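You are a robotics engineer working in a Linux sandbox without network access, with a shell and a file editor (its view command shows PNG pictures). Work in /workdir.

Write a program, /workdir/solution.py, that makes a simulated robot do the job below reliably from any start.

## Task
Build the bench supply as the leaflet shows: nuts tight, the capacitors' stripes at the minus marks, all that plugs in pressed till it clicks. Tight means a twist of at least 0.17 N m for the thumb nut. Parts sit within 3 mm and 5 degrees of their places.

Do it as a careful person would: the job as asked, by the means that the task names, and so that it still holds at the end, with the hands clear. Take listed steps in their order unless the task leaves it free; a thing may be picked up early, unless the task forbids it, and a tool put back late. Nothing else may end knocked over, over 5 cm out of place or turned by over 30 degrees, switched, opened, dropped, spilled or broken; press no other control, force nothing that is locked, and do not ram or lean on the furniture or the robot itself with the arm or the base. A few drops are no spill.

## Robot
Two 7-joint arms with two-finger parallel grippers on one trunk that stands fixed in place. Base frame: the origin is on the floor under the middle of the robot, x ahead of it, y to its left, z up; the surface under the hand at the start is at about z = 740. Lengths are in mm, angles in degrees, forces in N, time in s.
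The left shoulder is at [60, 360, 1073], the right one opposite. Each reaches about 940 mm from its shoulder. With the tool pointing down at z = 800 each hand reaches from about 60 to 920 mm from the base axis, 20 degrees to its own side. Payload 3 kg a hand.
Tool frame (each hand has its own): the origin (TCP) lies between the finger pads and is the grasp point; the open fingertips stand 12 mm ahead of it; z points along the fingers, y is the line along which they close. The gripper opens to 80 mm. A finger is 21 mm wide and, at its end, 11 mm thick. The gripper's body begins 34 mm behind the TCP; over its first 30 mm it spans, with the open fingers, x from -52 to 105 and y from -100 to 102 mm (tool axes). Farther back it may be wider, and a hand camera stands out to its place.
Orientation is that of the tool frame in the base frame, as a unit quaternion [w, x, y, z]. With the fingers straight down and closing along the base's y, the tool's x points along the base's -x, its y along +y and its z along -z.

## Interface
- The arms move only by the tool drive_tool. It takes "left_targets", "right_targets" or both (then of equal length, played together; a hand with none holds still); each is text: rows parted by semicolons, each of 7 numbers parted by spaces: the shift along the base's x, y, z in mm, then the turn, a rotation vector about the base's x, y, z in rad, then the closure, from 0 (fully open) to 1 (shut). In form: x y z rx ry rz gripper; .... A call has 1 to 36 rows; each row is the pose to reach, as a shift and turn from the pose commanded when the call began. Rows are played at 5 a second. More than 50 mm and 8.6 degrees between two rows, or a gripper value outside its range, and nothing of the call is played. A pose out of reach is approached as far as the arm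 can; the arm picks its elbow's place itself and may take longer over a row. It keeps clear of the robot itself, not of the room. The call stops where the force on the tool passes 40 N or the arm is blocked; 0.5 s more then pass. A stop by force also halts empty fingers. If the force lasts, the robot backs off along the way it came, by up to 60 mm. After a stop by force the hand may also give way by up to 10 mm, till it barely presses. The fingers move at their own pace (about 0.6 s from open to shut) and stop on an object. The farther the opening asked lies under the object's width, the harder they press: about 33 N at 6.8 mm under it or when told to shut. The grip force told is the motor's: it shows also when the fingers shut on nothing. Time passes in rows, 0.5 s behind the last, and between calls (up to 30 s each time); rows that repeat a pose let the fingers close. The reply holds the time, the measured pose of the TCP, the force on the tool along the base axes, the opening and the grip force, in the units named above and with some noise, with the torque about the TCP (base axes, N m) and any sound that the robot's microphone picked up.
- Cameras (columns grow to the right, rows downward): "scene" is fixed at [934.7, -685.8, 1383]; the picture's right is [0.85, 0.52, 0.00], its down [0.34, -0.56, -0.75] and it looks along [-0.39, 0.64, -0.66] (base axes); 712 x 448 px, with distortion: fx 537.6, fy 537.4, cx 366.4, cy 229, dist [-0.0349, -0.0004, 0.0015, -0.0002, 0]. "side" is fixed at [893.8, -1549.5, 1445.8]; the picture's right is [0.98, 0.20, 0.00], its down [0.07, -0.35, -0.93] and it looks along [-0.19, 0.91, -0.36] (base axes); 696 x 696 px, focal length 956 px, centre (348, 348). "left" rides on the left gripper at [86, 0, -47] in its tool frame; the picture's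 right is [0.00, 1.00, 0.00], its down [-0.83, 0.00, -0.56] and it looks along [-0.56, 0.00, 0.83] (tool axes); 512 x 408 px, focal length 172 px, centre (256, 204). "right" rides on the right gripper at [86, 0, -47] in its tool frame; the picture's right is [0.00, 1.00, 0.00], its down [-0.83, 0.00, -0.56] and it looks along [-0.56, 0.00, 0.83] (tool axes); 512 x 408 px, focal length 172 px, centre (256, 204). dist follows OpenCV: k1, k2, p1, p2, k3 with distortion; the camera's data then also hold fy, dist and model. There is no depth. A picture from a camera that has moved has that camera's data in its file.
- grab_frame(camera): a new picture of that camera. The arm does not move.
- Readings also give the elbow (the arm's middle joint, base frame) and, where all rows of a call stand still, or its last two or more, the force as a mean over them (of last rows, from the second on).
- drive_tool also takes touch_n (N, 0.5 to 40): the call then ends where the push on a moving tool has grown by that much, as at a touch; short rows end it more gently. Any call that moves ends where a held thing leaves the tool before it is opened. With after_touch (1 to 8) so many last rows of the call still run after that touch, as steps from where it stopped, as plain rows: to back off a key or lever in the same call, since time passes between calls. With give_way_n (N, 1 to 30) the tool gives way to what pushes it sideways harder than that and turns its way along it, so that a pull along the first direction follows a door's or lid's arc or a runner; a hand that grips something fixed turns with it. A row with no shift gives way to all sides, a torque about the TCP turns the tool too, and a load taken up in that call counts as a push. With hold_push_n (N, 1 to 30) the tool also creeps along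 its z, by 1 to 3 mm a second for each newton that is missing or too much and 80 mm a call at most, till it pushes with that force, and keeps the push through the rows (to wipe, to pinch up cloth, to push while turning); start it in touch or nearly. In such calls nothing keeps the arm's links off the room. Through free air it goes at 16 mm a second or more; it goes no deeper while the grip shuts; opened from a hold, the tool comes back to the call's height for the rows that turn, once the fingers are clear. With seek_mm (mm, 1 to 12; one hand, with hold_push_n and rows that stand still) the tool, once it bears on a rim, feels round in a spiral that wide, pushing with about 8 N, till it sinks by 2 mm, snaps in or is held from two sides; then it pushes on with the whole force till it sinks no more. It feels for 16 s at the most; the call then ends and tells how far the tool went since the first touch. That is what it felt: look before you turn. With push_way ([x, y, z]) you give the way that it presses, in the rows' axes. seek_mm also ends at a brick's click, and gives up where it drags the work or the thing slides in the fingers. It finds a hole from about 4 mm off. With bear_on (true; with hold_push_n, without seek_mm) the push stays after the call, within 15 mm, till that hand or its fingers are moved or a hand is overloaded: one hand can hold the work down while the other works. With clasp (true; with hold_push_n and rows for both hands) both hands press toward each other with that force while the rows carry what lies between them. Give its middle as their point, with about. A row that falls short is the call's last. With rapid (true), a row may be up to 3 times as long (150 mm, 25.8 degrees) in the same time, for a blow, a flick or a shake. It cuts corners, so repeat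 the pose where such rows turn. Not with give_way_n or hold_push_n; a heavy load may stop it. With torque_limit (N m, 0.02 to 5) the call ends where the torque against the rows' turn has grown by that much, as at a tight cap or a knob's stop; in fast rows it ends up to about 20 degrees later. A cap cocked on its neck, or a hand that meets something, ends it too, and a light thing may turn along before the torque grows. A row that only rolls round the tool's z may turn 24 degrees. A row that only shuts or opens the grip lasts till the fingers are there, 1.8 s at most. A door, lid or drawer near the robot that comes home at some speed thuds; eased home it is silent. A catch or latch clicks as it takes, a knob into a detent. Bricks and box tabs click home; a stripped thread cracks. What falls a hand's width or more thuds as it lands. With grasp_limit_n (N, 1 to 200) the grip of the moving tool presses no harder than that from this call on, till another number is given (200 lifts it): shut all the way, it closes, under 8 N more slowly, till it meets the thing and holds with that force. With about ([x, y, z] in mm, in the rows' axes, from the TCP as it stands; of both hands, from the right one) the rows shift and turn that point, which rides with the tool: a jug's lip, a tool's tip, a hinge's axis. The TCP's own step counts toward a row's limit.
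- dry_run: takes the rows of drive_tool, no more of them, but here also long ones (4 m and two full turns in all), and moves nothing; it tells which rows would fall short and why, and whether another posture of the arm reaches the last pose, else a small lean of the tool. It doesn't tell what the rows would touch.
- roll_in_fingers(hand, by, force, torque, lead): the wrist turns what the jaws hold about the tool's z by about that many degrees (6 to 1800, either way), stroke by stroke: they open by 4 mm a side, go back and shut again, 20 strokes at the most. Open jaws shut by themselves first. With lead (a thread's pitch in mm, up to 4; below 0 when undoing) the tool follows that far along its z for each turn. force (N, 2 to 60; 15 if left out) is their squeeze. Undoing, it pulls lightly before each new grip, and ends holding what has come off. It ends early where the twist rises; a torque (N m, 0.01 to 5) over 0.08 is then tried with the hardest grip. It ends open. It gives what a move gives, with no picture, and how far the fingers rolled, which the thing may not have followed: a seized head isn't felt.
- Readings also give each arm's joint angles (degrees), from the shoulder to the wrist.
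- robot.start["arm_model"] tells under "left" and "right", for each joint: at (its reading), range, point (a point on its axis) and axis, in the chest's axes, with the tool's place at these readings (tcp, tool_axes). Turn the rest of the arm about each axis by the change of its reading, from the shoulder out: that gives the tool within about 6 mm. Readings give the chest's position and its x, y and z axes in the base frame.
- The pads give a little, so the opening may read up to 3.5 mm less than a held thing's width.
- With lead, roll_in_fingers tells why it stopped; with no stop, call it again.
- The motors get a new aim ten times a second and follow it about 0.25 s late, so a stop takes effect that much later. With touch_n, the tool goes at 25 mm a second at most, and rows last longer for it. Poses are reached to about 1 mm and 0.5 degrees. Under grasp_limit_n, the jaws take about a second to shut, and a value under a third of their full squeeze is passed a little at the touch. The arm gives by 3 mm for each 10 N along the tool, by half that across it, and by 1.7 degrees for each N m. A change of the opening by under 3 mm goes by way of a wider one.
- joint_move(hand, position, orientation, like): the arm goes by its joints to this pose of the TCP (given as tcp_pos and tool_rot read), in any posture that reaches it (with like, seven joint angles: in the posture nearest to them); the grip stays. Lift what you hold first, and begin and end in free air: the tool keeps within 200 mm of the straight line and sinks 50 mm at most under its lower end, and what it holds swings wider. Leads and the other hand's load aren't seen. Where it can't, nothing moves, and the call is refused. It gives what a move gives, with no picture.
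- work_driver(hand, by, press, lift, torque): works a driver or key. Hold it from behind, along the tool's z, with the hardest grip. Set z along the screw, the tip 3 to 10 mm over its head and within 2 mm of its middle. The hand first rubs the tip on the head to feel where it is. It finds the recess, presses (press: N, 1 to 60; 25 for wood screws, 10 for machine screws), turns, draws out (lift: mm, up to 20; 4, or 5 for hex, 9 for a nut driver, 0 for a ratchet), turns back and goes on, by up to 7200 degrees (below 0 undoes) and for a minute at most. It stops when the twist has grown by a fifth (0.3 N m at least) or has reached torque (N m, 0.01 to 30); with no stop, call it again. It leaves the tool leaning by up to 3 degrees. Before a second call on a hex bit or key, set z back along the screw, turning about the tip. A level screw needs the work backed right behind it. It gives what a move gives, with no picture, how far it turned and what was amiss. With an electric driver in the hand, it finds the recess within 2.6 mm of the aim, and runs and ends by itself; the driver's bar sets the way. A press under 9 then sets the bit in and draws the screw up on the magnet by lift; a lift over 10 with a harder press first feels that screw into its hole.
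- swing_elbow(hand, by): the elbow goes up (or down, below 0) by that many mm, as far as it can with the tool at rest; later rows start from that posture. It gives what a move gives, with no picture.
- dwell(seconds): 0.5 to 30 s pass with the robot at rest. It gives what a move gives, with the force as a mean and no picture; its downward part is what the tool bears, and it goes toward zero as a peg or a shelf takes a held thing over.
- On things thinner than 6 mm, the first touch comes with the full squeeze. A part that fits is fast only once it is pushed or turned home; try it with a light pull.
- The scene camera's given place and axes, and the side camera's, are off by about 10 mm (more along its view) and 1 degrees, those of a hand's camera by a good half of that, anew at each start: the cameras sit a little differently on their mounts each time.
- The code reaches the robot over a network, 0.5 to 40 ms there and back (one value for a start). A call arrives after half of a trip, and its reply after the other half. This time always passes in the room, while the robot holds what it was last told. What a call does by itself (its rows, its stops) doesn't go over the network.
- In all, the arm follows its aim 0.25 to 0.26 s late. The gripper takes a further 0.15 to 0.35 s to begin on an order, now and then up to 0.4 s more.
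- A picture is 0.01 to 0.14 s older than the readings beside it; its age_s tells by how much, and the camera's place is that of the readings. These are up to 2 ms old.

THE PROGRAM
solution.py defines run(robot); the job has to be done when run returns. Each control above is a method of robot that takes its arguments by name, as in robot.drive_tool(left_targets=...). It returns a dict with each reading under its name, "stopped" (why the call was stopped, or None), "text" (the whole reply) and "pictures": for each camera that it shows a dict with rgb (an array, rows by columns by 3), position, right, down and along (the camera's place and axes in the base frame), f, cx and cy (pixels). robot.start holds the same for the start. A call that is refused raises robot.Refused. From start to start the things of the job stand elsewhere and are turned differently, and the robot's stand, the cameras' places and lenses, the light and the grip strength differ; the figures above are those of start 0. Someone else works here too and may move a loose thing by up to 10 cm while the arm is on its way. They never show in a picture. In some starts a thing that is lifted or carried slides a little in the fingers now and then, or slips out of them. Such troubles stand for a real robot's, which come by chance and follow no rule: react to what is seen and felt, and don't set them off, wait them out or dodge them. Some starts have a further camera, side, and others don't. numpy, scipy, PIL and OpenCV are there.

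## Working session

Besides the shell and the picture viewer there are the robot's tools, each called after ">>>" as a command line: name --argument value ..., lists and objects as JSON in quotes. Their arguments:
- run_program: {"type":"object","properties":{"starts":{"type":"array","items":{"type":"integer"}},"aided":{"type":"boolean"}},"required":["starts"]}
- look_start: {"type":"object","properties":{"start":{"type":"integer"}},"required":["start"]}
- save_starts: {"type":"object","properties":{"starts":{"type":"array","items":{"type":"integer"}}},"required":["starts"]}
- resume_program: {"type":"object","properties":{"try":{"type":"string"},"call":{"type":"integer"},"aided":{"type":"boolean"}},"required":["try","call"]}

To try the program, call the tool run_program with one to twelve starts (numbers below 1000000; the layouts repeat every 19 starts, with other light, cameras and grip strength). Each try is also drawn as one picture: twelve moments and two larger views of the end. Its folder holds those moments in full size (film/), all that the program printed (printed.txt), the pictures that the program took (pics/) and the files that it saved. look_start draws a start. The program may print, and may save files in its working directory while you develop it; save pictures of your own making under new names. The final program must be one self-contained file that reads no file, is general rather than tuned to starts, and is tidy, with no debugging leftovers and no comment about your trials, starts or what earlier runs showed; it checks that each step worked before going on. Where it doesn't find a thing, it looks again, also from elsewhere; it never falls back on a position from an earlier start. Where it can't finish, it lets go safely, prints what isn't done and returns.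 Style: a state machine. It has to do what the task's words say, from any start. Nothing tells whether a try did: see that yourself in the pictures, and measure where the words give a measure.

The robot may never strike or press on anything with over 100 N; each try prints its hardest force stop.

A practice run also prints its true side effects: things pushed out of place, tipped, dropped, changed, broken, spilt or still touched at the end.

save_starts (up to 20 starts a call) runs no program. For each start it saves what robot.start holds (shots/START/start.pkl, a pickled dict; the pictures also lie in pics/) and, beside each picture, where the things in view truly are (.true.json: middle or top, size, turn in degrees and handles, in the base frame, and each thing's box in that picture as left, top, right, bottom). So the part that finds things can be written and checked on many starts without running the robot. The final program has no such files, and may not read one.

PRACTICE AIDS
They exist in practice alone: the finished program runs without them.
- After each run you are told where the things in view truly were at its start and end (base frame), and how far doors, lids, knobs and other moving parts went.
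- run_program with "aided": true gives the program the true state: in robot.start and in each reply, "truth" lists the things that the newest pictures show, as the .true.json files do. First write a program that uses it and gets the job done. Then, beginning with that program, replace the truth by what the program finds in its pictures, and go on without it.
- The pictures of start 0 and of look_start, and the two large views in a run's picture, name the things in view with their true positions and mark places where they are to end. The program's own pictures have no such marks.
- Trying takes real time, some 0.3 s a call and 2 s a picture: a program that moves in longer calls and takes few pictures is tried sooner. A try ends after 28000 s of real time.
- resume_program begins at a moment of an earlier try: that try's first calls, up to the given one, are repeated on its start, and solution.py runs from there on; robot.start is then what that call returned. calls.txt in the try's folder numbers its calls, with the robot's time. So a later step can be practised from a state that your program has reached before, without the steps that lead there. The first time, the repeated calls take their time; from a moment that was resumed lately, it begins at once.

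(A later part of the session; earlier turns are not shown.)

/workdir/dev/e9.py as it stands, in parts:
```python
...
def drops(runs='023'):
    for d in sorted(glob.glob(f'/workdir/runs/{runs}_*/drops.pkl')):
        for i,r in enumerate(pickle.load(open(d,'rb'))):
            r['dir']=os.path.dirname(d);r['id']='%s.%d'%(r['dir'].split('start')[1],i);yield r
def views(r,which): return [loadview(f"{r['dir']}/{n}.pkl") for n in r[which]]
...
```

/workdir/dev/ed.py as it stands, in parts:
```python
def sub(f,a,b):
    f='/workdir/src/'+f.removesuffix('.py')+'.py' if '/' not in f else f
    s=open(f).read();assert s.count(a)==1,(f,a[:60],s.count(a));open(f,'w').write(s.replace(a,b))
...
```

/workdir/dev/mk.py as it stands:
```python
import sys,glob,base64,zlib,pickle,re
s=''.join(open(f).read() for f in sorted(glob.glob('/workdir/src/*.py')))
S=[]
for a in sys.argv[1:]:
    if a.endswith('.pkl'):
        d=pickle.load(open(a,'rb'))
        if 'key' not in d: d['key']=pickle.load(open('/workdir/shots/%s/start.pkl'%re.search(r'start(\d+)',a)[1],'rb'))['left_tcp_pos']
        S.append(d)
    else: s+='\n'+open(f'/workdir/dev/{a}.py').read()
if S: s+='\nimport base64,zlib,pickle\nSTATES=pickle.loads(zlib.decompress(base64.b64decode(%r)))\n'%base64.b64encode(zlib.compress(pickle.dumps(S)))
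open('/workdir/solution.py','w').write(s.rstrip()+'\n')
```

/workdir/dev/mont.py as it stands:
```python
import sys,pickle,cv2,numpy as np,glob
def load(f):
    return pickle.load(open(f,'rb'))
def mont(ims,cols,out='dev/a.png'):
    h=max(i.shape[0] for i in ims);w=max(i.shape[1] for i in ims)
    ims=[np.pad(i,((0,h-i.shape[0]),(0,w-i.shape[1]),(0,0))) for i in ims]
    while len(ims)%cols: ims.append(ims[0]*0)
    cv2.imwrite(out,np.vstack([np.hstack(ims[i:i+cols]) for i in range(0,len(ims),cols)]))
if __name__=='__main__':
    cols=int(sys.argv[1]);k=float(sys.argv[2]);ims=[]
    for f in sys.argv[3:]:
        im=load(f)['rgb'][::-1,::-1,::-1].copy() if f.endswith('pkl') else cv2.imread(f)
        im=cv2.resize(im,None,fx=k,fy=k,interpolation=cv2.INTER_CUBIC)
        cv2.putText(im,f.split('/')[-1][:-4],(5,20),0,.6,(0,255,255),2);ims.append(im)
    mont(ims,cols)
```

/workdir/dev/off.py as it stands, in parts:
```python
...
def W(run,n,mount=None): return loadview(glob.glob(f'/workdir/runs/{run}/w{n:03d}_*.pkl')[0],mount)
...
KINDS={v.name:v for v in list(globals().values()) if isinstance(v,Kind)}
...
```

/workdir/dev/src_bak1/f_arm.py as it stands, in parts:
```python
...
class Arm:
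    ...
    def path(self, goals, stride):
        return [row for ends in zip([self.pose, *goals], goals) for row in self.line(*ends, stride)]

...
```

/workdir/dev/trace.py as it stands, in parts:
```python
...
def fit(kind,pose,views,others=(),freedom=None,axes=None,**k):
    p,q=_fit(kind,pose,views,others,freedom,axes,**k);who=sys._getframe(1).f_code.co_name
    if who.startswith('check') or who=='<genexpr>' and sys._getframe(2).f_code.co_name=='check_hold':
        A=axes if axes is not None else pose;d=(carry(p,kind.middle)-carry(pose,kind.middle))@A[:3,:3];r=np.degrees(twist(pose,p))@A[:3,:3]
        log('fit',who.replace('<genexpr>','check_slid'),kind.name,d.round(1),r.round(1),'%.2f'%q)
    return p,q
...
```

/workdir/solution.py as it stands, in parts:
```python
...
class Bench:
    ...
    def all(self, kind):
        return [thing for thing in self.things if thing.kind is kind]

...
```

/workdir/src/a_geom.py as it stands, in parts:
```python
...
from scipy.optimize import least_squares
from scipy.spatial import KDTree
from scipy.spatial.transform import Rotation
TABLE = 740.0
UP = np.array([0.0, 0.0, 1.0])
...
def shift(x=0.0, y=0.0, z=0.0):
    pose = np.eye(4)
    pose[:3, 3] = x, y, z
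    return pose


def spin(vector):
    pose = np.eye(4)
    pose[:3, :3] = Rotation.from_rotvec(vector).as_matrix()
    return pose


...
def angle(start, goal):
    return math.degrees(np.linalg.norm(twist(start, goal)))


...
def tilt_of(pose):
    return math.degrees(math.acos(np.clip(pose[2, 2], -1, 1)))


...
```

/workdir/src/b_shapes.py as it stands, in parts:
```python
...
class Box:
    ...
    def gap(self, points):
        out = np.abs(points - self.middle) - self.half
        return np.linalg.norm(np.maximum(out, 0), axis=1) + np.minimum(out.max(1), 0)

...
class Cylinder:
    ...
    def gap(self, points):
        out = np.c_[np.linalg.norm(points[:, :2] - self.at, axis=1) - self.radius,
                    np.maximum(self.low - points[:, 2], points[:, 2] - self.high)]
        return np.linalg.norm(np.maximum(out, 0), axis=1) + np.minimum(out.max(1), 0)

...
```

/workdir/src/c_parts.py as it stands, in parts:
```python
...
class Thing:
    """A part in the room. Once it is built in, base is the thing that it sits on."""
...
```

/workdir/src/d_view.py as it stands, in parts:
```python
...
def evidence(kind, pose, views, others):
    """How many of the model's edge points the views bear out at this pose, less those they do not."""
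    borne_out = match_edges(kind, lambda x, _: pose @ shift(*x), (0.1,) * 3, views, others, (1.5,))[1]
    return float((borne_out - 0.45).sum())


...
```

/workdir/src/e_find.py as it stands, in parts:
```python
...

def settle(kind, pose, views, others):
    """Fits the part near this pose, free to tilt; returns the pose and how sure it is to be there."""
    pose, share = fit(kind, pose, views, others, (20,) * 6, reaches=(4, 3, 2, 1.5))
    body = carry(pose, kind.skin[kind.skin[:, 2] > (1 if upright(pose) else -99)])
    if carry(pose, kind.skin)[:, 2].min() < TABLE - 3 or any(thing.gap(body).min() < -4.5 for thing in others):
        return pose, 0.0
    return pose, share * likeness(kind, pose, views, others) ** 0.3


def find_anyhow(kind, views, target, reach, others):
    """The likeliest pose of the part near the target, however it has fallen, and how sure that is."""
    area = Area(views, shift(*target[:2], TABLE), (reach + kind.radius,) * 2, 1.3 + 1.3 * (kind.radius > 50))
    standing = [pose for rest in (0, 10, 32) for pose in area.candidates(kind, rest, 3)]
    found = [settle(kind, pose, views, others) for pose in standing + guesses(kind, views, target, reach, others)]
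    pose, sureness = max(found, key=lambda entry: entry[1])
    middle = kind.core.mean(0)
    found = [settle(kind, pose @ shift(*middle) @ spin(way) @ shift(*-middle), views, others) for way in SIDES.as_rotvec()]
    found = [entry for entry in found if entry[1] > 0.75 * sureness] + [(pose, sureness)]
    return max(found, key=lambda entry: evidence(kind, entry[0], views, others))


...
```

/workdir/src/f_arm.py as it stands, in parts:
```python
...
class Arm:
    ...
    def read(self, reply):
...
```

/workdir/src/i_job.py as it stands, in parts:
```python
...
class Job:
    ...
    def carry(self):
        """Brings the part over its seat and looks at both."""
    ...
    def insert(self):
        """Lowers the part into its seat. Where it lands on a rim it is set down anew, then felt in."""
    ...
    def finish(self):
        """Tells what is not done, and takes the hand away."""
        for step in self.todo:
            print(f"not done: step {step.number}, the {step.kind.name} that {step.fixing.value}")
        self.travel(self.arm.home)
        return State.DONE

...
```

```bash
cd /workdir && cat dev/e11.py; cat /tmp/base_close.txt | cut -c1-170; ls runs/024*/any* runs/025*/any* 2>/dev/null | head -40; cat dev/off.py
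```

```text
exec(open('/workdir/dev/e9.py').read().split("if __name__")[0])
import time
which=sys.argv[1];part,n=int(sys.argv[2]),int(sys.argv[3]);out={}
for i,r in enumerate([r for r in drops(os.environ.get('RUNS','023')) if r[which] and (len(sys.argv)<5 or r['kind'] in sys.argv[4:] or r['id'] in sys.argv[4:])]):
    if i%n!=part: continue
    K=KINDS[r['kind']];V=views(r,which);T=[Thing(KINDS[a],p) for a,p in r['things']];t=r.get('true')
    T+=[Thing(Kind('x',[Cylinder(8,-8,8)],None,None),shift(*o['true']['centre'])) for o in drops(os.environ.get('RUNS','023')) if o['dir']==r['dir'] and int(o['id'].split('.')[1])<int(r['id'].split('.')[1]) and o.get('true') and o['kind']==r['kind']]
    target=np.array(t['centre']) if t and which=='close' else r['lost'];t0=time.time()
    pose,q=find_anyhow(K,V,target+(12,-9,0),90 if which=='close' else 150,T);c=carry(pose,K.middle)
    print(r['id'],K.name,'%.2f'%q,'tilt %.0f'%tilt_of(pose),'low %.1f'%(carry(pose,K.skin)[:,2].min()-TABLE),(t['tilt'],(c-t['centre']).round().astype(int).tolist()) if t else c.round(),'%.0fs'%(time.time()-t0),flush=True)
    pickle.dump((pose,q),open('/tmp/f_%s_%s.pkl'%(which,r['id']),'wb'))
9.11 blue knob 0.79 tilt 92 low -0.4 [ 721. -143.  750.] 9s
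0.10 board 0.91 tilt 177 low 4.8 (177, [0, 0, 0]) 11s
1.13 board 0.68 tilt 0 low 11.8 (0, [0, 0, 0]) 11s
6.12 board 0.27 tilt 177 low 21.7 (166, [6, -91, 12]) 10s
9.13 board 0.81 tilt 2 low 11.7 (2, [0, 1, 0]) 10s
0.2 capacitor 0.74 tilt 2 low 3.1 (0, [1, 0, -1]) 11s
0.3 capacitor 0.76 tilt 180 low 11.0 (90, [67, -67, 21]) 11s
1.5 capacitor 0.63 tilt 91 low 8.8 (90, [0, 0, 0]) 8s
6.2 capacitor 0.61 tilt 91 low 9.2 (90, [-1, 0, 0]) 9s
6.3 capacitor 0.75 tilt 90 low 8.5 (90, [0, 0, -1]) 11s
9.3 capacitor 0.61 tilt 91 low 8.5 (90, [0, 1, 0]) 11s
9.4 capacitor 0.74 tilt 92 low 10.2 (90, [-1, 0, 0]) 8s
0.0 clamp disc 0.84 tilt 142 low -0.2 (143, [1, 0, 0]) 11s
1.0 clamp disc 0.80 tilt 0 low 0.2 (0, [0, 0, 0]) 8s
6.0 clamp disc 0.82 tilt 1 low -0.6 (0, [0, 0, 0]) 8s
9.0 clamp disc 0.83 tilt 15 low -0.6 (15, [0, 1, -1]) 7s
0.8 fan 0.75 tilt 90 low 31.0 (0, [0, 0, 0]) 8s
1.10 fan 0.86 tilt 0 low -0.3 (0, [1, 0, 0]) 11s
6.8 fan 0.86 tilt 179 low -0.7 (0, [0, 0, 0]) 10s
9.9 fan 0.81 tilt 8 low 27.9 (8, [0, 0, 0]) 10s
0.6 fuse carrier 0.66 tilt 90 low -0.5 (90, [0, 1, -1]) 9s
1.8 fuse carrier 0.63 tilt 177 low 0.3 (180, [1, -1, 1]) 9s
6.6 fuse carrier 0.84 tilt 2 low 4.4 (0, [0, 1, -1]) 10s
9.7 fuse carrier 0.75 tilt 3 low 4.3 (0, [0, 0, -1]) 8s
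0.7 heat sink 0.38 tilt 77 low 22.1 (90, [21, 37, 4]) 12s
1.9 heat sink 0.46 tilt 50 low 9.6 (43, [7, 7, 1]) 11s
6.7 heat sink 0.31 tilt 91 low 38.2 (157, [-79, 88, 25]) 11s
9.8 heat sink 0.76 tilt 90 low 11.2 (90, [-6, 3, 0]) 11s
1.11 meter 0.68 tilt 76 low 8.7 [ 680. -150.  767.] 10s
6.9 meter 0.74 tilt 0 low -0.2 [ 816. -164.  754.] 12s
0.11 panel 0.50 tilt 5 low -1.7 [701. -23. 772.] 11s
1.14 panel 0.65 tilt 0 low -0.3 [716.   8. 768.] 10s
6.13 panel 0.72 tilt 0 low 0.2 [724.  23. 768.] 11s
9.14 panel 0.69 tilt 0 low -0.2 [708. -11. 768.] 10s
1.7 rectifier 0.68 tilt 88 low 8.4 (90, [0, 0, -1]) 8s
6.5 rectifier 0.67 tilt 86 low 8.5 (90, [0, 0, 0]) 8s
9.6 rectifier 0.81 tilt 32 low 9.6 (34, [0, 0, -1]) 8s
1.12 red knob 0.81 tilt 2 low 8.9 [ 720. -111.  757.] 8s
6.10 red knob 0.70 tilt 2 low 9.6 [ 701. -130.  758.] 9s
9.10 red knob 0.83 tilt 1 low -0.3 [799. -67. 748.] 9s
0.4 relay 0.65 tilt 88 low 8.4 (90, [1, 0, 0]) 11s
1.6 relay 0.71 tilt 88 low 9.0 (90, [1, 0, 0]) 8s
6.4 relay 0.71 tilt 179 low 8.8 (180, [0, 1, 1]) 11s
9.5 relay 0.75 tilt 178 low 9.0 (180, [-1, 0, 1]) 9s
0.1 thumb nut 0.78 tilt 5 low -0.3 (0, [0, 0, 0]) 11s
1.1 thumb nut 0.82 tilt 4 low -0.5 (0, [0, 0, 0]) 8s
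1.2 thumb nut 0.65 tilt 178 low 0.3 (180, [-1, 0, 1]) 9s
1.3 thumb nut 0.77 tilt 3 low 57.3 (0, [0, 0, 0]) 7s
6.1 thumb nut 0.65 tilt 90 low -1.3 (90, [0, -1, 0]) 11s
9.1 thumb nut 0.80 tilt 1 low -0.8 (0, [0, 1, -1]) 11s
9.2 thumb nut 0.75 tilt 3 low -1.4 (0, [1, 0, -1]) 8s
0.9 transformer 0.77 tilt 1 low 1.0 (0, [1, 0, 1]) 9s
6.11 transformer 0.77 tilt 1 low 0.3 (0, [0, 0, 1]) 7s
9.12 transformer 0.84 tilt 157 low 2.3 (26, [0, 0, 2]) 11s
runs/024_start0/any_w005.pkl
runs/024_start0/any_w050.pkl
runs/024_start0/any_w054.pkl
runs/024_start0/any_w058.pkl
runs/024_start0/any_w062.pkl
runs/024_start0/any_w066.pkl
runs/024_start0/any_w070.pkl
runs/024_start0/any_w074.pkl
runs/024_start0/any_w079.pkl
runs/024_start0/any_w084.pkl
runs/024_start2/any_w011.pkl
runs/024_start2/any_w015.pkl
runs/024_start7/any_w019.pkl
runs/024_start7/any_w040.pkl
runs/024_start7/any_w044.pkl
runs/024_start7/any_w063.pkl
runs/024_start7/any_w068.pkl
runs/024_start7/any_w081.pkl
runs/024_start7/any_w085.pkl
runs/024_start7/any_w089.pkl
runs/024_start7/any_w093.pkl
runs/024_start7/any_w097.pkl
runs/024_start7/any_w101.pkl
runs/024_start7/any_w105.pkl
runs/024_start7/any_w109.pkl
runs/024_start7/any_w113.pkl
runs/024_start7/any_w117.pkl
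runs/024_start7/any_w121.pkl
runs/024_start7/any_w125.pkl
runs/024_start7/any_w129.pkl
runs/024_start7/any_w133.pkl
runs/024_start7/any_w137.pkl
runs/024_start7/any_w141.pkl
runs/024_start7/any_w145.pkl
runs/024_start7/any_w149.pkl
runs/024_start7/any_w153.pkl
runs/024_start7/any_w157.pkl
runs/024_start7/any_w160.pkl
runs/024_start7/any_w164.pkl
runs/024_start7/any_w168.pkl
import glob,sys,os,json
sys.path.insert(0,'/workdir/dev')
for _f in sorted(glob.glob('/workdir/src/*.py')): exec(compile(open(_f).read(),_f,'exec'))
exec(open('/workdir/dev/hook.py').read())
from mont import mont
def loadview(f,mount=None):
    d=pickle.load(open(f,'rb'))
    if 'told' in d:
        T=d['told'];v=View(dict(rgb=d['rgb'],f=d['f'],cx=256,cy=204,position=T[:3,3],right=T[:3,0],down=T[:3,1],along=T[:3,2]),d['tool'],d['opening'],inverse(T)@d['pose'] if mount is None else mount,d.get('bench',np.zeros(3)))
    else:
        w,x,y,z=d['rot'];T=shift(*d['tcp']);T[:3,:3]=Rotation.from_quat([x,y,z,w]).as_matrix();v=View(d,T,d.get('opening') or 80,mount,np.zeros(3))
    v.name=os.path.basename(f)[:-4];return v
def oldviews(d):
    V={}
    for h in('left','right'):
        x=np.load(f'{d}/cal_{h}.npy');V[h]=[loadview(f,shift(*x[:3])@spin(x[3:])) for f in sorted(glob.glob(f'{d}/v*_{h}.pkl'))]
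    return V
def W(run,n,mount=None): return loadview(glob.glob(f'/workdir/runs/{run}/w{n:03d}_*.pkl')[0],mount)
def show(run,ns,cols=3,k=1,crop=None):
    ims=[]
    for n in ns:
        v=W(run,n);im=v.rgb[::-1,::-1,::-1]
        if crop: im=im[crop[1]:crop[3],crop[0]:crop[2]]
        im=cv2.resize(im,None,fx=k,fy=k,interpolation=cv2.INTER_CUBIC);cv2.putText(im,v.name,(3,14),0,.5,(0,255,255),1);ims.append(im)
    mont(ims,cols,'/workdir/dev/a.png')
KINDS={v.name:v for v in list(globals().values()) if isinstance(v,Kind)}
def ortho(V,F,half,z,step=1.0,things=()):
    A=Area(V,F,half,step);P=A.points(z).astype(np.float32);tot=0;ws=1e-9
    for v in V:
        px=v.project(P);w=(v.worth(P)*v.shows(px))**2;tot=tot+v.sample(px)*w[...,None]*np.exp(5-v.bench_colour[2])**(1 if v.bench_colour[2] else 0);ws=ws+w
    im=(tot/ws[...,None]).clip(0,255).astype(np.uint8)[...,::-1].copy()
    for t in things:
        for p in carry(inverse(F)@t.pose,t.kind.outline[:,:3]): cv2.circle(im,(int(round((p[0]+half[0])/step)),int(round((p[1]+half[1])/step))),0,(255,0,255),-1)
    return im[::-1].copy()
```

```bash
cd /workdir && cat dev/ed.py && cp -r src dev/src_bak6 && python3 - <<'E'
import sys;sys.path.insert(0,'dev')
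from ed import *
sub('a_geom','from scipy.spatial import KDTree','from scipy.spatial import ConvexHull, KDTree')
sub('e_find','''def settle(kind, pose, views, others):
    """Fits the part near this pose, free to tilt; returns the pose and how sure it is to be there."""
    pose, share = fit(kind, pose, views, others, (20,) * 6, reaches=(4, 3, 2, 1.5))
''','''def laid(kind, pose):
    """The part tilted to the nearest pose in which it can rest on something level."""
    planes, down = ConvexHull(kind.skin - kind.middle).equations, -pose[2, :3]
    for _ in range(10):
        down = planes[(planes[:, :3] @ down / planes[:, 3]).argmin(), :3]
    tilt = Rotation.align_vectors([-UP], [pose[:3, :3] @ down])[0].as_rotvec()
    middle = carry(pose, kind.middle)
    return shift(*middle) @ spin(tilt) @ shift(*-middle) @ pose


def settle(kind, pose, views, others, tilting=20):
    """Fits the part near this pose; returns the pose and how sure it is to be there."""
    pose, share = fit(kind, pose, views, others, (20, 20, 20, tilting, tilting, 20), reaches=(4, 3, 2, 1.5))
''')
sub('e_find','''    return max(found, key=lambda entry: evidence(kind, entry[0], views, others))
''','''    pose, sureness = max(found, key=lambda entry: evidence(kind, entry[0], views, others))
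    resting = settle(kind, laid(kind, pose), views, others, tilting=0)
    return resting if resting[1] > 0.88 * sureness else (pose, sureness)
''')
sub('i_job','''print(f"not done: step {step.number}, the {step.kind.name} that {step.fixing.value}")''','''print(f"not done: step {step.number}, the {step.kind.name}")''')
E
cat > dev/e12.py <<'E'
exec(open('/workdir/dev/e9.py').read().split("if __name__")[0])
# effect of the resting prior on saved results
for r in drops('023'):
    f='/tmp/f_close_%s.pkl'%r['id']
    if not r['close'] or not os.path.exists(f): continue
    K=KINDS[r['kind']];V=views(r,'close');T=[Thing(KINDS[a],p) for a,p in r['things']];t=r.get('true')
    pose,q=pickle.load(open(f,'rb'));p2,q2=settle(K,laid(K,pose),V,T,0)
    print(r['id'],K.name,'q %.2f tilt %.0f'%(q,tilt_of(pose)),'-> %.2f tilt %.0f low %.1f'%(q2/q,tilt_of(p2),carry(p2,K.skin)[:,2].min()-TABLE),'true',t and t['tilt'],'%.1f'%angle(pose,p2))
E
ls /tmp/f_close* | wc -l; OMP_NUM_THREADS=1 python3 dev/e12.py
```

```text
def sub(f,a,b):
    f='/workdir/src/'+f.removesuffix('.py')+'.py' if '/' not in f else f
    s=open(f).read();assert s.count(a)==1,(f,a[:60],s.count(a));open(f,'w').write(s.replace(a,b))
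def cut(f,a,b,new):
    "replace from the start of a up to (not including) b"
    f='/workdir/src/'+f.removesuffix('.py')+'.py' if '/' not in f else f
    s=open(f).read();assert s.count(a)==1,(f,a[:60],s.count(a));i=s.index(a);j=s.index(b,i) if b else len(s);open(f,'w').write(s[:i]+new+s[j:])
54
0.0 clamp disc q 0.84 tilt 142 -> 0.32 tilt 180 low 3.7 true 143 38.2
0.1 thumb nut q 0.78 tilt 5 -> 0.97 tilt 0 low 0.4 true 0 4.8
0.2 capacitor q 0.74 tilt 2 -> 0.99 tilt 0 low 3.4 true 0 2.0
0.3 capacitor q 0.76 tilt 180 -> 1.04 tilt 180 low 11.0 true 90 1.2
0.4 relay q 0.65 tilt 88 -> 1.03 tilt 90 low 8.5 true 90 2.5
0.6 fuse carrier q 0.66 tilt 90 -> 0.00 tilt 81 low -1.5 true 90 11.7
0.7 heat sink q 0.38 tilt 77 -> 0.00 tilt 90 low 25.3 true 90 12.8
0.8 fan q 0.75 tilt 90 -> 0.94 tilt 90 low 31.4 true 0 1.8
0.9 transformer q 0.77 tilt 1 -> 1.00 tilt 0 low 1.3 true 0 0.7
0.10 board q 0.91 tilt 177 -> 0.63 tilt 178 low 8.7 true 177 5.0
0.11 panel q 0.50 tilt 5 -> 0.75 tilt 0 low 3.6 true None 4.6
1.0 clamp disc q 0.80 tilt 0 -> 0.99 tilt 0 low 0.3 true 0 0.4
1.1 thumb nut q 0.82 tilt 4 -> 0.93 tilt 0 low -0.0 true 0 4.1
1.2 thumb nut q 0.65 tilt 178 -> 0.99 tilt 180 low 0.8 true 180 2.5
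1.3 thumb nut q 0.77 tilt 3 -> 0.98 tilt 0 low 57.7 true 0 3.4
1.5 capacitor q 0.63 tilt 91 -> 1.01 tilt 90 low 9.2 true 90 1.1
1.6 relay q 0.71 tilt 88 -> 0.98 tilt 90 low 9.3 true 90 1.9
1.7 rectifier q 0.68 tilt 88 -> 0.97 tilt 90 low 8.4 true 90 2.7
1.8 fuse carrier q 0.63 tilt 177 -> 0.79 tilt 180 low 0.6 true 180 3.0
1.9 heat sink q 0.46 tilt 50 -> 0.76 tilt 90 low 18.6 true 43 39.9
1.10 fan q 0.86 tilt 0 -> 0.95 tilt 0 low -0.1 true 0 0.5
1.11 meter q 0.68 tilt 76 -> 1.01 tilt 74 low 9.4 true None 2.2
1.12 red knob q 0.81 tilt 2 -> 0.99 tilt 0 low 9.2 true None 1.6
1.13 board q 0.68 tilt 0 -> 1.00 tilt 0 low 12.0 true 0 0.1
1.14 panel q 0.65 tilt 0 -> 0.94 tilt 0 low 0.0 true None 0.2
6.0 clamp disc q 0.82 tilt 1 -> 0.98 tilt 0 low -0.4 true 0 0.6
6.1 thumb nut q 0.65 tilt 90 -> 0.99 tilt 90 low -1.2 true 90 2.9
6.2 capacitor q 0.61 tilt 91 -> 0.97 tilt 90 low 9.4 true 90 3.1
6.3 capacitor q 0.75 tilt 90 -> 0.97 tilt 90 low 8.6 true 90 1.8
6.4 relay q 0.71 tilt 179 -> 1.05 tilt 180 low 9.3 true 180 1.5
6.5 rectifier q 0.67 tilt 86 -> 0.97 tilt 90 low 8.8 true 90 4.5
6.6 fuse carrier q 0.84 tilt 2 -> 0.99 tilt 0 low 4.5 true 0 2.3
6.7 heat sink q 0.31 tilt 91 -> 0.89 tilt 90 low 39.3 true 157 4.3
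6.8 fan q 0.86 tilt 179 -> 0.99 tilt 180 low -0.4 true 0 0.6
6.9 meter q 0.74 tilt 0 -> 1.01 tilt 0 low -0.1 true None 0.4
6.10 red knob q 0.70 tilt 2 -> 0.96 tilt 0 low 10.0 true None 1.7
6.11 transformer q 0.77 tilt 1 -> 1.05 tilt 0 low 0.4 true 0 0.5
6.12 board q 0.27 tilt 177 -> 0.92 tilt 178 low 25.5 true 166 1.8
6.13 panel q 0.72 tilt 0 -> 0.99 tilt 0 low 0.3 true None 0.1
9.0 clamp disc q 0.83 tilt 15 -> 0.57 tilt 0 low 4.7 true 15 15.2
9.1 thumb nut q 0.80 tilt 1 -> 1.00 tilt 0 low -0.7 true 0 0.8
9.2 thumb nut q 0.75 tilt 3 -> 1.01 tilt 0 low -0.6 true 0 3.3
9.3 capacitor q 0.61 tilt 91 -> 0.97 tilt 90 low 8.9 true 90 1.2
9.4 capacitor q 0.74 tilt 92 -> 0.97 tilt 90 low 10.9 true 90 2.2
9.5 relay q 0.75 tilt 178 -> 1.10 tilt 180 low 9.3 true 180 1.8
9.6 rectifier q 0.81 tilt 32 -> 0.91 tilt 41 low 10.3 true 34 9.0
9.7 fuse carrier q 0.75 tilt 3 -> 0.99 tilt 0 low 4.6 true 0 2.6
9.8 heat sink q 0.76 tilt 90 -> 0.99 tilt 90 low 11.4 true 90 0.4
9.9 fan q 0.81 tilt 8 -> 0.71 tilt 0 low 29.8 true 8 7.8
9.10 red knob q 0.83 tilt 1 -> 0.98 tilt 0 low -0.1 true None 1.1
9.11 blue knob q 0.79 tilt 92 -> 0.93 tilt 90 low -0.1 true None 2.5
9.12 transformer q 0.84 tilt 157 -> 0.71 tilt 180 low 9.8 true 26 23.5
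9.13 board q 0.81 tilt 2 -> 0.90 tilt 0 low 13.1 true 2 1.9
9.14 panel q 0.69 tilt 0 -> 1.01 tilt 0 low -0.1 true None 0.1
```

```bash
cd /workdir && sed -i 's/resting\[1\] > 0.88 \* sureness/resting[1] > 0.92 * sureness/' src/e_find.py && cat > dev/e13.py <<'E'
exec(open('/workdir/dev/off.py').read())
for f in sys.argv[1:]:
    d=pickle.load(open(f,'rb'));run=f.split('/')[-2];K=KINDS[d['kind']]
    V=[W(run,int(n[1:4])) for n in d['views']];T=[Thing(KINDS[a],p) for a,p in d['things']]
    pose,q=d['pose'],d['q']
    if q<0.4: continue
    p2,q2=settle(K,laid(K,pose),V,T,0)
    print(f[5:],K.name,'q %.2f tilt %.0f'%(q,tilt_of(pose)),'-> %.2f tilt %.0f low %.1f'%(q2/q,tilt_of(p2),carry(p2,K.skin)[:,2].min()-TABLE),'gap %.0f'%min(t.gap(carry(p2,K.skin)).min() for t in T))
E
OMP_NUM_THREADS=1 python3 dev/e13.py runs/024*/any*.pkl runs/025*/any*.pkl 2>&1 | tail -30
```

```text
025_start7/any_w047.pkl blue knob q 0.67 tilt 1 -> 1.04 tilt 0 low -0.6 gap 58
025_start7/any_w051.pkl blue knob q 0.72 tilt 0 -> 1.00 tilt 0 low -1.0 gap 58
025_start7/any_w055.pkl blue knob q 0.70 tilt 1 -> 1.01 tilt 0 low -0.7 gap 58
025_start7/any_w059.pkl blue knob q 0.74 tilt 1 -> 0.95 tilt 0 low -1.0 gap 58
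025_start7/any_w063.pkl blue knob q 0.78 tilt 6 -> 0.91 tilt 0 low -0.5 gap 58
025_start7/any_w067.pkl blue knob q 0.82 tilt 6 -> 0.87 tilt 0 low -0.9 gap 58
025_start8/any_w001.pkl fan q 0.70 tilt 3 -> 1.00 tilt 0 low -0.2 gap 33
025_start8/any_w005.pkl fan q 0.81 tilt 90 -> 1.00 tilt 90 low 0.4 gap 33
025_start8/any_w009.pkl fan q 0.83 tilt 90 -> 1.04 tilt 90 low 0.7 gap 33
025_start8/any_w013.pkl fan q 0.76 tilt 90 -> 1.07 tilt 90 low 0.2 gap 33
025_start8/any_w017.pkl fan q 0.86 tilt 180 -> 0.99 tilt 180 low 0.2 gap 33
025_start8/any_w021.pkl fan q 0.77 tilt 179 -> 1.02 tilt 180 low 0.3 gap 33
025_start8/any_w025.pkl fan q 0.83 tilt 180 -> 0.99 tilt 180 low -0.1 gap 33
025_start8/any_w029.pkl fan q 0.78 tilt 180 -> 1.01 tilt 180 low 0.3 gap 33
025_start8/any_w033.pkl fan q 0.80 tilt 89 -> 0.97 tilt 90 low 1.5 gap 33
025_start8/any_w037.pkl fan q 0.86 tilt 90 -> 0.98 tilt 90 low 1.0 gap 33
025_start8/any_w041.pkl fan q 0.80 tilt 180 -> 1.06 tilt 180 low -0.3 gap 33
025_start8/any_w045.pkl fan q 0.87 tilt 90 -> 0.99 tilt 90 low -0.1 gap 33
025_start9/any_w001.pkl fan q 0.85 tilt 90 -> 0.86 tilt 90 low 0.3 gap 23
025_start9/any_w005.pkl fan q 0.88 tilt 179 -> 0.78 tilt 180 low 0.5 gap 22
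025_start9/any_w009.pkl fan q 0.80 tilt 90 -> 0.91 tilt 90 low 0.6 gap 22
025_start9/any_w013.pkl fan q 0.77 tilt 178 -> 0.92 tilt 180 low -0.0 gap 22
025_start9/any_w017.pkl fan q 0.74 tilt 90 -> 1.00 tilt 90 low -0.2 gap 22
025_start9/any_w021.pkl fan q 0.84 tilt 90 -> 0.80 tilt 90 low -0.2 gap 22
025_start9/any_w025.pkl fan q 0.78 tilt 179 -> 0.94 tilt 180 low -0.1 gap 22
025_start9/any_w029.pkl fan q 0.85 tilt 178 -> 0.90 tilt 180 low 0.3 gap 22
025_start9/any_w033.pkl fan q 0.77 tilt 90 -> 0.93 tilt 90 low -0.2 gap 22
025_start9/any_w037.pkl fan q 0.84 tilt 179 -> 0.90 tilt 180 low -0.4 gap 22
025_start9/any_w041.pkl fan q 0.82 tilt 179 -> 0.86 tilt 180 low -0.1 gap 22
025_start9/any_w045.pkl fan q 0.80 tilt 178 -> 0.92 tilt 180 low -0.2 gap 22
```

```bash
cd /workdir && python3 - <<'E'
import sys;sys.path.insert(0,'dev')
from ed import *
sub('e_find','''    resting = settle(kind, laid(kind, pose), views, others, tilting=0)
    return resting if resting[1] > 0.92 * sureness else (pose, sureness)
''','''    resting, nearly = settle(kind, laid(kind, pose), views, others, tilting=0)
    alone = all(thing.gap(carry(resting, kind.skin)).min() > 5 for thing in others)
    return (resting, nearly) if nearly > (0.7 if alone else 0.92) * sureness else (pose, sureness)
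''')
E
python3 dev/mk.py hook trace && python3 -c "import ast;ast.parse(open('solution.py').read())" && cat dev/lg.sh dev/lg2.sh
```

```text
#!/bin/bash
# compact log view
sed -e 's/stopped in row \([0-9]*\) ([a-z]* hand): the force on the tool changed by as much as was asked; the commanded pose now lies on the row.s line, as far along as the tool got/TOUCH@\1/' -e 's/(the readings are from after the stop)//' -e 's/; the commanded pose is now the measured one//' -e "s/'//g" -e 's/stops so far[^/]*//' -e 's/, push_way: \[0, 0, -1\]//' -e 's/ M\[[^]]*\]//' -e 's/drive //' -e 's/last=//' -e 's/^ *//' "$@" | grep -v '^look' | awk '/^err/{printf " %s",$0;next}{printf "\n%s",$0}' | tr -s ' '
#!/bin/bash
# very compact log: plans, fits, insert moves, troubles
/workdir/dev/lg.sh "$1" | awk '/^>> /{st=$2} /^plan|^!!|^judge|^END|^stock/{print;next} /^fit/{print;next} st=="insert"&&/^#/{print;next} /stopped|left the tool|heard|out of reach/&&st!="fasten"{print}' | sed -e 's/^#\([0-9]*\) t=[0-9]* [lr] n=[0-9]* \[[^]]*\]/#\1/' -e 's/ -> [-0-9.]* [-0-9.]* [-0-9.]* F/ F/' -e 's/ g [0-9]* / /' -e 's/{touch_n: /{t/' -e 's/hold_push_n: /p/' -e 's/fit check_//' -e 's/the [a-z]* tool went since the first touch://' -e 's/stopped in row [0-9]* ([a-z]* hand)://' -e 's/\[ /[/g' | cut -c1-${2:-170}
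```

>>> run_program --starts '[20,22,23,24,25,27,28,30]'

```text
start 20: the program ran to its end; ended at 1039 s after 559 calls; force stops 1, the hardest at 40 N; side effects: none; picture: runs/026_start20/film.png
truly, at the start (base frame, mm): supply chassis middle [598.0, -62.0, 774.0], turned -41.0 degrees; ring transformer middle [364.0, 108.0, 755.0], turned -37.0 degrees; clamp disc middle [427.0, 25.0, 746.0], turned -43.0 degrees; board spacer middle [538.0, 110.0, 747.0], turned -71.0 degrees; board spacer middle [482.0, 188.0, 747.0], turned -8.0 degrees; regulator board middle [576.0, 187.0, 757.0], turned -45.0 degrees; cooling fan middle [901.0, -216.0, 760.0], turned -39.0 degrees; thumb nut middle [408.0, 182.0, 748.0], turned -34.0 degrees; thumb nut middle [443.0, 91.0, 748.0], turned -37.0 degrees; thumb nut middle [488.0, 68.0, 748.0], turned -52.0 degrees; smoothing capacitor middle [732.0, -286.0, 765.0], turned -45.0 degrees; smoothing capacitor middle [770.0, -325.0, 765.0], turned -45.0 degrees; square rectifier middle [694.0, -248.0, 755.0], turned -45.0 degrees; cube relay middle [750.0, -192.0, 780.0], turned -45.0 degrees; fuse carrier middle [786.0, -228.0, 765.0], turned -45.0 degrees; heat sink middle [824.0, -265.0, 791.0], turned -45.0 degrees
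truly, at the end (base frame, mm): supply chassis middle [598.0, -61.0, 774.0], turned -41.0 degrees; ring transformer middle [555.0, 35.0, 765.0], turned -36.0 degrees; clamp disc middle [555.0, 36.0, 786.0], turned -42.0 degrees; board spacer middle [482.0, -15.0, 756.0], turned -79.0 degrees; board spacer middle [601.0, -121.0, 756.0], turned -9.0 degrees; regulator board middle [541.0, -68.0, 768.0], turned -42.0 degrees; cooling fan middle [660.0, -55.0, 769.0], turned -41.0 degrees; thumb nut middle [556.0, 35.0, 800.0], turned -72.0 degrees; thumb nut middle [481.0, -15.0, 773.0], turned -35.0 degrees; thumb nut middle [601.0, -121.0, 773.0], turned -69.0 degrees; smoothing capacitor middle [530.0, -58.0, 787.0], turned -42.0 degrees; smoothing capacitor middle [551.0, -77.0, 787.0], turned -42.0 degrees; square rectifier middle [507.0, -38.0, 777.0], turned -42.0 degrees; cube relay middle [574.0, -97.0, 781.0], turned -42.0 degrees; fuse carrier middle [596.0, 1.0, 776.0], turned -42.0 degrees; heat sink middle [625.0, -25.0, 776.0], turned -41.0 degrees
check: the spacer is not seen in its place
carry: the chassis was not where it had been

start 22: the program ran to its end; ended at 926 s after 510 calls; force stops 0; side effects: none; picture: runs/026_start22/film.png
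truly, at the start (base frame, mm): supply chassis middle [579.0, -76.0, 774.0], turned -41.0 degrees; ring transformer middle [364.0, 109.0, 755.0], turned -41.0 degrees; clamp disc middle [391.0, 23.0, 746.0], turned -54.0 degrees; board spacer middle [463.0, 215.0, 747.0], turned -27.0 degrees; board spacer middle [524.0, 148.0, 747.0], turned -60.0 degrees; regulator board middle [576.0, 187.0, 757.0], turned -45.0 degrees; cooling fan middle [806.0, -100.0, 760.0], turned -44.0 degrees; thumb nut middle [408.0, 184.0, 748.0], turned -41.0 degrees; thumb nut middle [457.0, 122.0, 748.0], turned -65.0 degrees; thumb nut middle [451.0, 67.0, 748.0], turned -43.0 degrees; smoothing capacitor middle [732.0, -286.0, 765.0], turned -45.0 degrees; smoothing capacitor middle [770.0, -325.0, 765.0], turned -45.0 degrees; square rectifier middle [694.0, -248.0, 755.0], turned -45.0 degrees; cube relay middle [750.0, -192.0, 780.0], turned -45.0 degrees; fuse carrier middle [786.0, -228.0, 765.0], turned -45.0 degrees; heat sink middle [824.0, -265.0, 791.0], turned -45.0 degrees
truly, at the end (base frame, mm): supply chassis middle [579.0, -76.0, 774.0], turned -42.0 degrees; ring transformer middle [537.0, 20.0, 765.0], turned -41.0 degrees; clamp disc middle [537.0, 20.0, 786.0], turned -54.0 degrees; board spacer middle [583.0, -137.0, 756.0], turned -27.0 degrees; board spacer middle [464.0, -30.0, 756.0], turned -59.0 degrees; regulator board middle [523.0, -85.0, 768.0], turned -42.0 degrees; cooling fan middle [641.0, -71.0, 769.0], turned -42.0 degrees; thumb nut middle [537.0, 20.0, 800.0], turned -64.0 degrees; thumb nut middle [583.0, -137.0, 773.0], turned -86.0 degrees; thumb nut middle [463.0, -31.0, 773.0], turned -35.0 degrees; smoothing capacitor middle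 [512.0, -74.0, 787.0], turned -42.0 degrees; smoothing capacitor middle [534.0, -93.0, 787.0], turned -42.0 degrees; square rectifier middle [490.0, -55.0, 777.0], turned -42.0 degrees; cube relay middle [557.0, -113.0, 781.0], turned -42.0 degrees; fuse carrier middle [578.0, -15.0, 776.0], turned -22.0 degrees; heat sink middle [607.0, -41.0, 776.0], turned -41.0 degrees
carry: the arm was stopped on its way

start 23: the program ran to its end; ended at 946 s after 510 calls; force stops 0; side effects: none; picture: runs/026_start23/film.png
truly, at the start (base frame, mm): supply chassis middle [606.0, -76.0, 774.0], turned -55.0 degrees; ring transformer middle [369.0, 85.0, 755.0], turned -48.0 degrees; clamp disc middle [415.0, 2.0, 746.0], turned -34.0 degrees; board spacer middle [471.0, 193.0, 747.0], turned -27.0 degrees; board spacer middle [518.0, 141.0, 747.0], turned -20.0 degrees; regulator board middle [576.0, 187.0, 757.0], turned -45.0 degrees; cooling fan middle [816.0, -121.0, 760.0], turned -41.0 degrees; thumb nut middle [458.0, 48.0, 748.0], turned -37.0 degrees; thumb nut middle [442.0, 125.0, 748.0], turned -71.0 degrees; thumb nut middle [491.0, 86.0, 748.0], turned -45.0 degrees; smoothing capacitor middle [732.0, -286.0, 765.0], turned -45.0 degrees; smoothing capacitor middle [770.0, -325.0, 765.0], turned -45.0 degrees; square rectifier middle [694.0, -248.0, 755.0], turned -45.0 degrees; cube relay middle [750.0, -192.0, 780.0], turned -45.0 degrees; fuse carrier middle [786.0, -228.0, 765.0], turned -45.0 degrees; heat sink middle [824.0, -265.0, 791.0], turned -45.0 degrees
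truly, at the end (base frame, mm): supply chassis middle [605.0, -76.0, 774.0], turned -55.0 degrees; ring transformer middle [587.0, 27.0, 765.0], turned -48.0 degrees; clamp disc middle [587.0, 27.0, 786.0], turned -41.0 degrees; board spacer middle [594.0, -137.0, 756.0], turned -27.0 degrees; board spacer middle [504.0, -5.0, 756.0], turned -19.0 degrees; regulator board middle [548.0, -71.0, 768.0], turned -56.0 degrees; cooling fan middle [666.0, -86.0, 769.0], turned -55.0 degrees; thumb nut middle [503.0, -5.0, 773.0], turned 6.0 degrees; thumb nut middle [587.0, 27.0, 800.0], turned -98.0 degrees; thumb nut middle [594.0, -136.0, 773.0], turned -70.0 degrees; smoothing capacitor middle [540.0, -58.0, 787.0], turned -56.0 degrees; smoothing capacitor middle [557.0, -82.0, 787.0], turned -56.0 degrees; square rectifier middle [523.0, -34.0, 777.0], turned -56.0 degrees; cube relay middle [574.0, -107.0, 781.0], turned -56.0 degrees; fuse carrier middle [618.0, -16.0, 776.0], turned -55.0 degrees; heat sink middle [640.0, -48.0, 776.0], turned -55.0 degrees
pick: the thumb nut is no longer where it was

start 24: the program ran to its end; ended at 921 s after 510 calls; force stops 0; side effects: none; picture: runs/026_start24/film.png
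truly, at the start (base frame, mm): supply chassis middle [612.0, -66.0, 774.0], turned -56.0 degrees; ring transformer middle [357.0, 89.0, 755.0], turned -49.0 degrees; clamp disc middle [414.0, 22.0, 746.0], turned -41.0 degrees; board spacer middle [484.0, 204.0, 747.0], turned -6.0 degrees; board spacer middle [497.0, 131.0, 747.0], turned -34.0 degrees; regulator board middle [576.0, 187.0, 757.0], turned -45.0 degrees; cooling fan middle [897.0, -212.0, 760.0], turned -23.0 degrees; thumb nut middle [417.0, 149.0, 748.0], turned -45.0 degrees; thumb nut middle [528.0, 107.0, 748.0], turned -59.0 degrees; thumb nut middle [458.0, 92.0, 748.0], turned -32.0 degrees; smoothing capacitor middle [732.0, -286.0, 765.0], turned -45.0 degrees; smoothing capacitor middle [770.0, -325.0, 765.0], turned -45.0 degrees; square rectifier middle [694.0, -248.0, 755.0], turned -45.0 degrees; cube relay middle [750.0, -192.0, 780.0], turned -45.0 degrees; fuse carrier middle [786.0, -228.0, 765.0], turned -45.0 degrees; heat sink middle [824.0, -265.0, 791.0], turned -45.0 degrees
truly, at the end (base frame, mm): supply chassis middle [611.0, -66.0, 774.0], turned -56.0 degrees; ring transformer middle [595.0, 37.0, 765.0], turned -49.0 degrees; clamp disc middle [595.0, 38.0, 786.0], turned -41.0 degrees; board spacer middle [599.0, -125.0, 756.0], turned -6.0 degrees; board spacer middle [511.0, 7.0, 756.0], turned -12.0 degrees; regulator board middle [554.0, -59.0, 768.0], turned -56.0 degrees; cooling fan middle [673.0, -76.0, 769.0], turned -56.0 degrees; thumb nut middle [594.0, 38.0, 800.0], turned -64.0 degrees; thumb nut middle [599.0, -126.0, 773.0], turned -82.0 degrees; thumb nut middle [510.0, 7.0, 773.0], turned -29.0 degrees; smoothing capacitor middle [546.0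, -46.0, 787.0], turned -56.0 degrees; smoothing capacitor middle [562.0, -70.0, 787.0], turned -56.0 degrees; square rectifier middle [529.0, -22.0, 777.0], turned -55.0 degrees; cube relay middle [579.0, -95.0, 781.0], turned -56.0 degrees; fuse carrier middle [625.0, -6.0, 776.0], turned -56.0 degrees; heat sink middle [647.0, -38.0, 776.0], turned -56.0 degrees

start 25: the program ran to its end; ended at 961 s after 520 calls; force stops 0; side effects: none; picture: runs/026_start25/film.png
truly, at the start (base frame, mm): supply chassis middle [610.0, -56.0, 774.0], turned -46.0 degrees; ring transformer middle [361.0, 83.0, 755.0], turned -49.0 degrees; clamp disc middle [427.0, 46.0, 746.0], turned -45.0 degrees; board spacer middle [526.0, 108.0, 747.0], turned -77.0 degrees; board spacer middle [467.0, 151.0, 747.0], turned -71.0 degrees; regulator board middle [576.0, 187.0, 757.0], turned -45.0 degrees; cooling fan middle [866.0, -321.0, 760.0], turned -53.0 degrees; thumb nut middle [442.0, 217.0, 748.0], turned -51.0 degrees; thumb nut middle [420.0, 119.0, 748.0], turned -58.0 degrees; thumb nut middle [480.0, 85.0, 748.0], turned -21.0 degrees; smoothing capacitor middle [732.0, -286.0, 765.0], turned -45.0 degrees; smoothing capacitor middle [770.0, -325.0, 765.0], turned -45.0 degrees; square rectifier middle [694.0, -248.0, 755.0], turned -45.0 degrees; cube relay middle [750.0, -192.0, 780.0], turned -45.0 degrees; fuse carrier middle [786.0, -228.0, 765.0], turned -45.0 degrees; heat sink middle [824.0, -265.0, 791.0], turned -45.0 degrees
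truly, at the end (base frame, mm): supply chassis middle [610.0, -57.0, 774.0], turned -46.0 degrees; ring transformer middle [575.0, 43.0, 765.0], turned -49.0 degrees; clamp disc middle [575.0, 43.0, 786.0], turned -30.0 degrees; board spacer middle [498.0, -3.0, 756.0], turned -37.0 degrees; board spacer middle [608.0, -117.0, 756.0], turned -69.0 degrees; regulator board middle [554.0, -60.0, 768.0], turned -46.0 degrees; cooling fan middle [672.0, -56.0, 769.0], turned -46.0 degrees; thumb nut middle [575.0, 42.0, 800.0], turned -76.0 degrees; thumb nut middle [609.0, -117.0, 773.0], turned -77.0 degrees; thumb nut middle [498.0, -2.0, 773.0], turned 2.0 degrees; smoothing capacitor middle [544.0, -49.0, 787.0], turned -46.0 degrees; smoothing capacitor middle [564.0, -70.0, 787.0], turned -46.0 degrees; square rectifier middle [523.0, -27.0, 777.0], turned -46.0 degrees; cube relay middle [585.0, -91.0, 781.0], turned -46.0 degrees; fuse carrier middle [613.0, 5.0, 776.0], turned -45.0 degrees; heat sink middle [640.0, -23.0, 776.0], turned -45.0 degrees
pick: the clamp disc is no longer where it was

start 27: the program ran to its end; ended at 919 s after 504 calls; force stops 0; side effects: none; picture: runs/026_start27/film.png
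truly, at the start (base frame, mm): supply chassis middle [591.0, -61.0, 774.0], turned -50.0 degrees; ring transformer middle [368.0, 101.0, 755.0], turned -47.0 degrees; clamp disc middle [410.0, 26.0, 746.0], turned -49.0 degrees; board spacer middle [531.0, 125.0, 747.0], turned -72.0 degrees; board spacer middle [465.0, 178.0, 747.0], turned -22.0 degrees; regulator board middle [576.0, 187.0, 757.0], turned -45.0 degrees; cooling fan middle [931.0, -197.0, 760.0], turned -27.0 degrees; thumb nut middle [390.0, 169.0, 748.0], turned -36.0 degrees; thumb nut middle [426.0, 141.0, 748.0], turned -47.0 degrees; thumb nut middle [462.0, 97.0, 748.0], turned -53.0 degrees; smoothing capacitor middle [732.0, -286.0, 765.0], turned -45.0 degrees; smoothing capacitor middle [770.0, -325.0, 765.0], turned -45.0 degrees; square rectifier middle [694.0, -248.0, 755.0], turned -45.0 degrees; cube relay middle [750.0, -192.0, 780.0], turned -45.0 degrees; fuse carrier middle [786.0, -228.0, 765.0], turned -45.0 degrees; heat sink middle [824.0, -265.0, 791.0], turned -45.0 degrees
truly, at the end (base frame, mm): supply chassis middle [589.0, -61.0, 774.0], turned -50.0 degrees; ring transformer middle [562.0, 40.0, 765.0], turned -47.0 degrees; clamp disc middle [562.0, 40.0, 786.0], turned -49.0 degrees; board spacer middle [481.0, 1.0, 756.0], turned -72.0 degrees; board spacer middle [584.0, -121.0, 756.0], turned -23.0 degrees; regulator board middle [532.0, -60.0, 768.0], turned -50.0 degrees; cooling fan middle [652.0, -66.0, 769.0], turned -50.0 degrees; thumb nut middle [562.0, 40.0, 800.0], turned -63.0 degrees; thumb nut middle [584.0, -122.0, 773.0], turned -67.0 degrees; thumb nut middle [481.0, 1.0, 773.0], turned -44.0 degrees; smoothing capacitor middle [523.0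, -48.0, 787.0], turned -50.0 degrees; smoothing capacitor middle [542.0, -70.0, 787.0], turned -50.0 degrees; square rectifier middle [504.0, -25.0, 777.0], turned -50.0 degrees; cube relay middle [561.0, -94.0, 781.0], turned -50.0 degrees; fuse carrier middle [597.0, 0.0, 776.0], turned -50.0 degrees; heat sink middle [622.0, -30.0, 776.0], turned -50.0 degrees

start 28: the program ran to its end; ended at 917 s after 509 calls; force stops 0; side effects: none; picture: runs/026_start28/film.png
truly, at the start (base frame, mm): supply chassis middle [581.0, -73.0, 774.0], turned -50.0 degrees; ring transformer middle [357.0, 88.0, 755.0], turned -40.0 degrees; clamp disc middle [429.0, 32.0, 746.0], turned -52.0 degrees; board spacer middle [554.0, 138.0, 747.0], turned -41.0 degrees; board spacer middle [489.0, 156.0, 747.0], turned -16.0 degrees; regulator board middle [576.0, 187.0, 757.0], turned -45.0 degrees; cooling fan middle [890.0, -266.0, 760.0], turned -20.0 degrees; thumb nut middle [406.0, 152.0, 748.0], turned -49.0 degrees; thumb nut middle [442.0, 99.0, 748.0], turned -56.0 degrees; thumb nut middle [504.0, 96.0, 748.0], turned -41.0 degrees; smoothing capacitor middle [732.0, -286.0, 765.0], turned -45.0 degrees; smoothing capacitor middle [770.0, -325.0, 765.0], turned -45.0 degrees; square rectifier middle [694.0, -248.0, 755.0], turned -45.0 degrees; cube relay middle [750.0, -192.0, 780.0], turned -45.0 degrees; fuse carrier middle [786.0, -228.0, 765.0], turned -45.0 degrees; heat sink middle [824.0, -265.0, 791.0], turned -45.0 degrees
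truly, at the end (base frame, mm): supply chassis middle [579.0, -72.0, 774.0], turned -50.0 degrees; ring transformer middle [551.0, 30.0, 765.0], turned 1.0 degrees; clamp disc middle [552.0, 30.0, 786.0], turned -51.0 degrees; board spacer middle [471.0, -9.0, 756.0], turned -41.0 degrees; board spacer middle [574.0, -131.0, 756.0], turned -15.0 degrees; regulator board middle [522.0, -71.0, 768.0], turned -50.0 degrees; cooling fan middle [641.0, -75.0, 769.0], turned -50.0 degrees; thumb nut middle [552.0, 29.0, 800.0], turned -66.0 degrees; thumb nut middle [471.0, -10.0, 773.0], turned -46.0 degrees; thumb nut middle [574.0, -132.0, 773.0], turned -49.0 degrees; smoothing capacitor middle [512.0, -60.0, 787.0], turned -50.0 degrees; smoothing capacitor middle [531.0, -82.0, 787.0], turned -50.0 degrees; square rectifier middle [493.0, -37.0, 777.0], turned -50.0 degrees; cube relay middle [550.0, -105.0, 781.0], turned -50.0 degrees; fuse carrier middle [586.0, -10.0, 776.0], turned -50.0 degrees; heat sink middle [611.0, -40.0, 776.0], turned -50.0 degrees

start 30: the program ran to its end; ended at 984 s after 534 calls; force stops 0; side effects: none; picture: runs/026_start30/film.png
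truly, at the start (base frame, mm): supply chassis middle [600.0, -72.0, 774.0], turned -51.0 degrees; ring transformer middle [389.0, 93.0, 755.0], turned -39.0 degrees; clamp disc middle [424.0, 12.0, 746.0], turned -54.0 degrees; board spacer middle [460.0, 227.0, 747.0], turned -21.0 degrees; board spacer middle [494.0, 148.0, 747.0], turned -22.0 degrees; regulator board middle [576.0, 187.0, 757.0], turned -45.0 degrees; cooling fan middle [920.0, -167.0, 760.0], turned -44.0 degrees; thumb nut middle [422.0, 152.0, 748.0], turned -40.0 degrees; thumb nut middle [460.0, 117.0, 748.0], turned -31.0 degrees; thumb nut middle [541.0, 115.0, 748.0], turned -49.0 degrees; smoothing capacitor middle [732.0, -286.0, 765.0], turned -45.0 degrees; smoothing capacitor middle [770.0, -325.0, 765.0], turned -45.0 degrees; square rectifier middle [694.0, -248.0, 755.0], turned -45.0 degrees; cube relay middle [750.0, -192.0, 780.0], turned -45.0 degrees; fuse carrier middle [786.0, -228.0, 765.0], turned -45.0 degrees; heat sink middle [824.0, -265.0, 791.0], turned -45.0 degrees
truly, at the end (base frame, mm): supply chassis middle [600.0, -74.0, 774.0], turned -51.0 degrees; ring transformer middle [573.0, 28.0, 765.0], turned -18.0 degrees; clamp disc middle [574.0, 27.0, 786.0], turned -59.0 degrees; board spacer middle [593.0, -135.0, 756.0], turned -22.0 degrees; board spacer middle [494.0, -10.0, 756.0], turned -21.0 degrees; regulator board middle [543.0, -72.0, 768.0], turned -51.0 degrees; cooling fan middle [662.0, -79.0, 769.0], turned -51.0 degrees; thumb nut middle [574.0, 28.0, 800.0], turned -62.0 degrees; thumb nut middle [493.0, -10.0, 773.0], turned -29.0 degrees; thumb nut middle [593.0, -134.0, 773.0], turned -69.0 degrees; smoothing capacitor middle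 [534.0, -60.0, 787.0], turned -51.0 degrees; smoothing capacitor middle [552.0, -83.0, 787.0], turned -51.0 degrees; square rectifier middle [515.0, -38.0, 777.0], turned -51.0 degrees; cube relay middle [572.0, -106.0, 781.0], turned -51.0 degrees; fuse carrier middle [608.0, -13.0, 776.0], turned -51.0 degrees; heat sink middle [633.0, -43.0, 776.0], turned -51.0 degrees
pick: the clamp disc is no longer where it was
```

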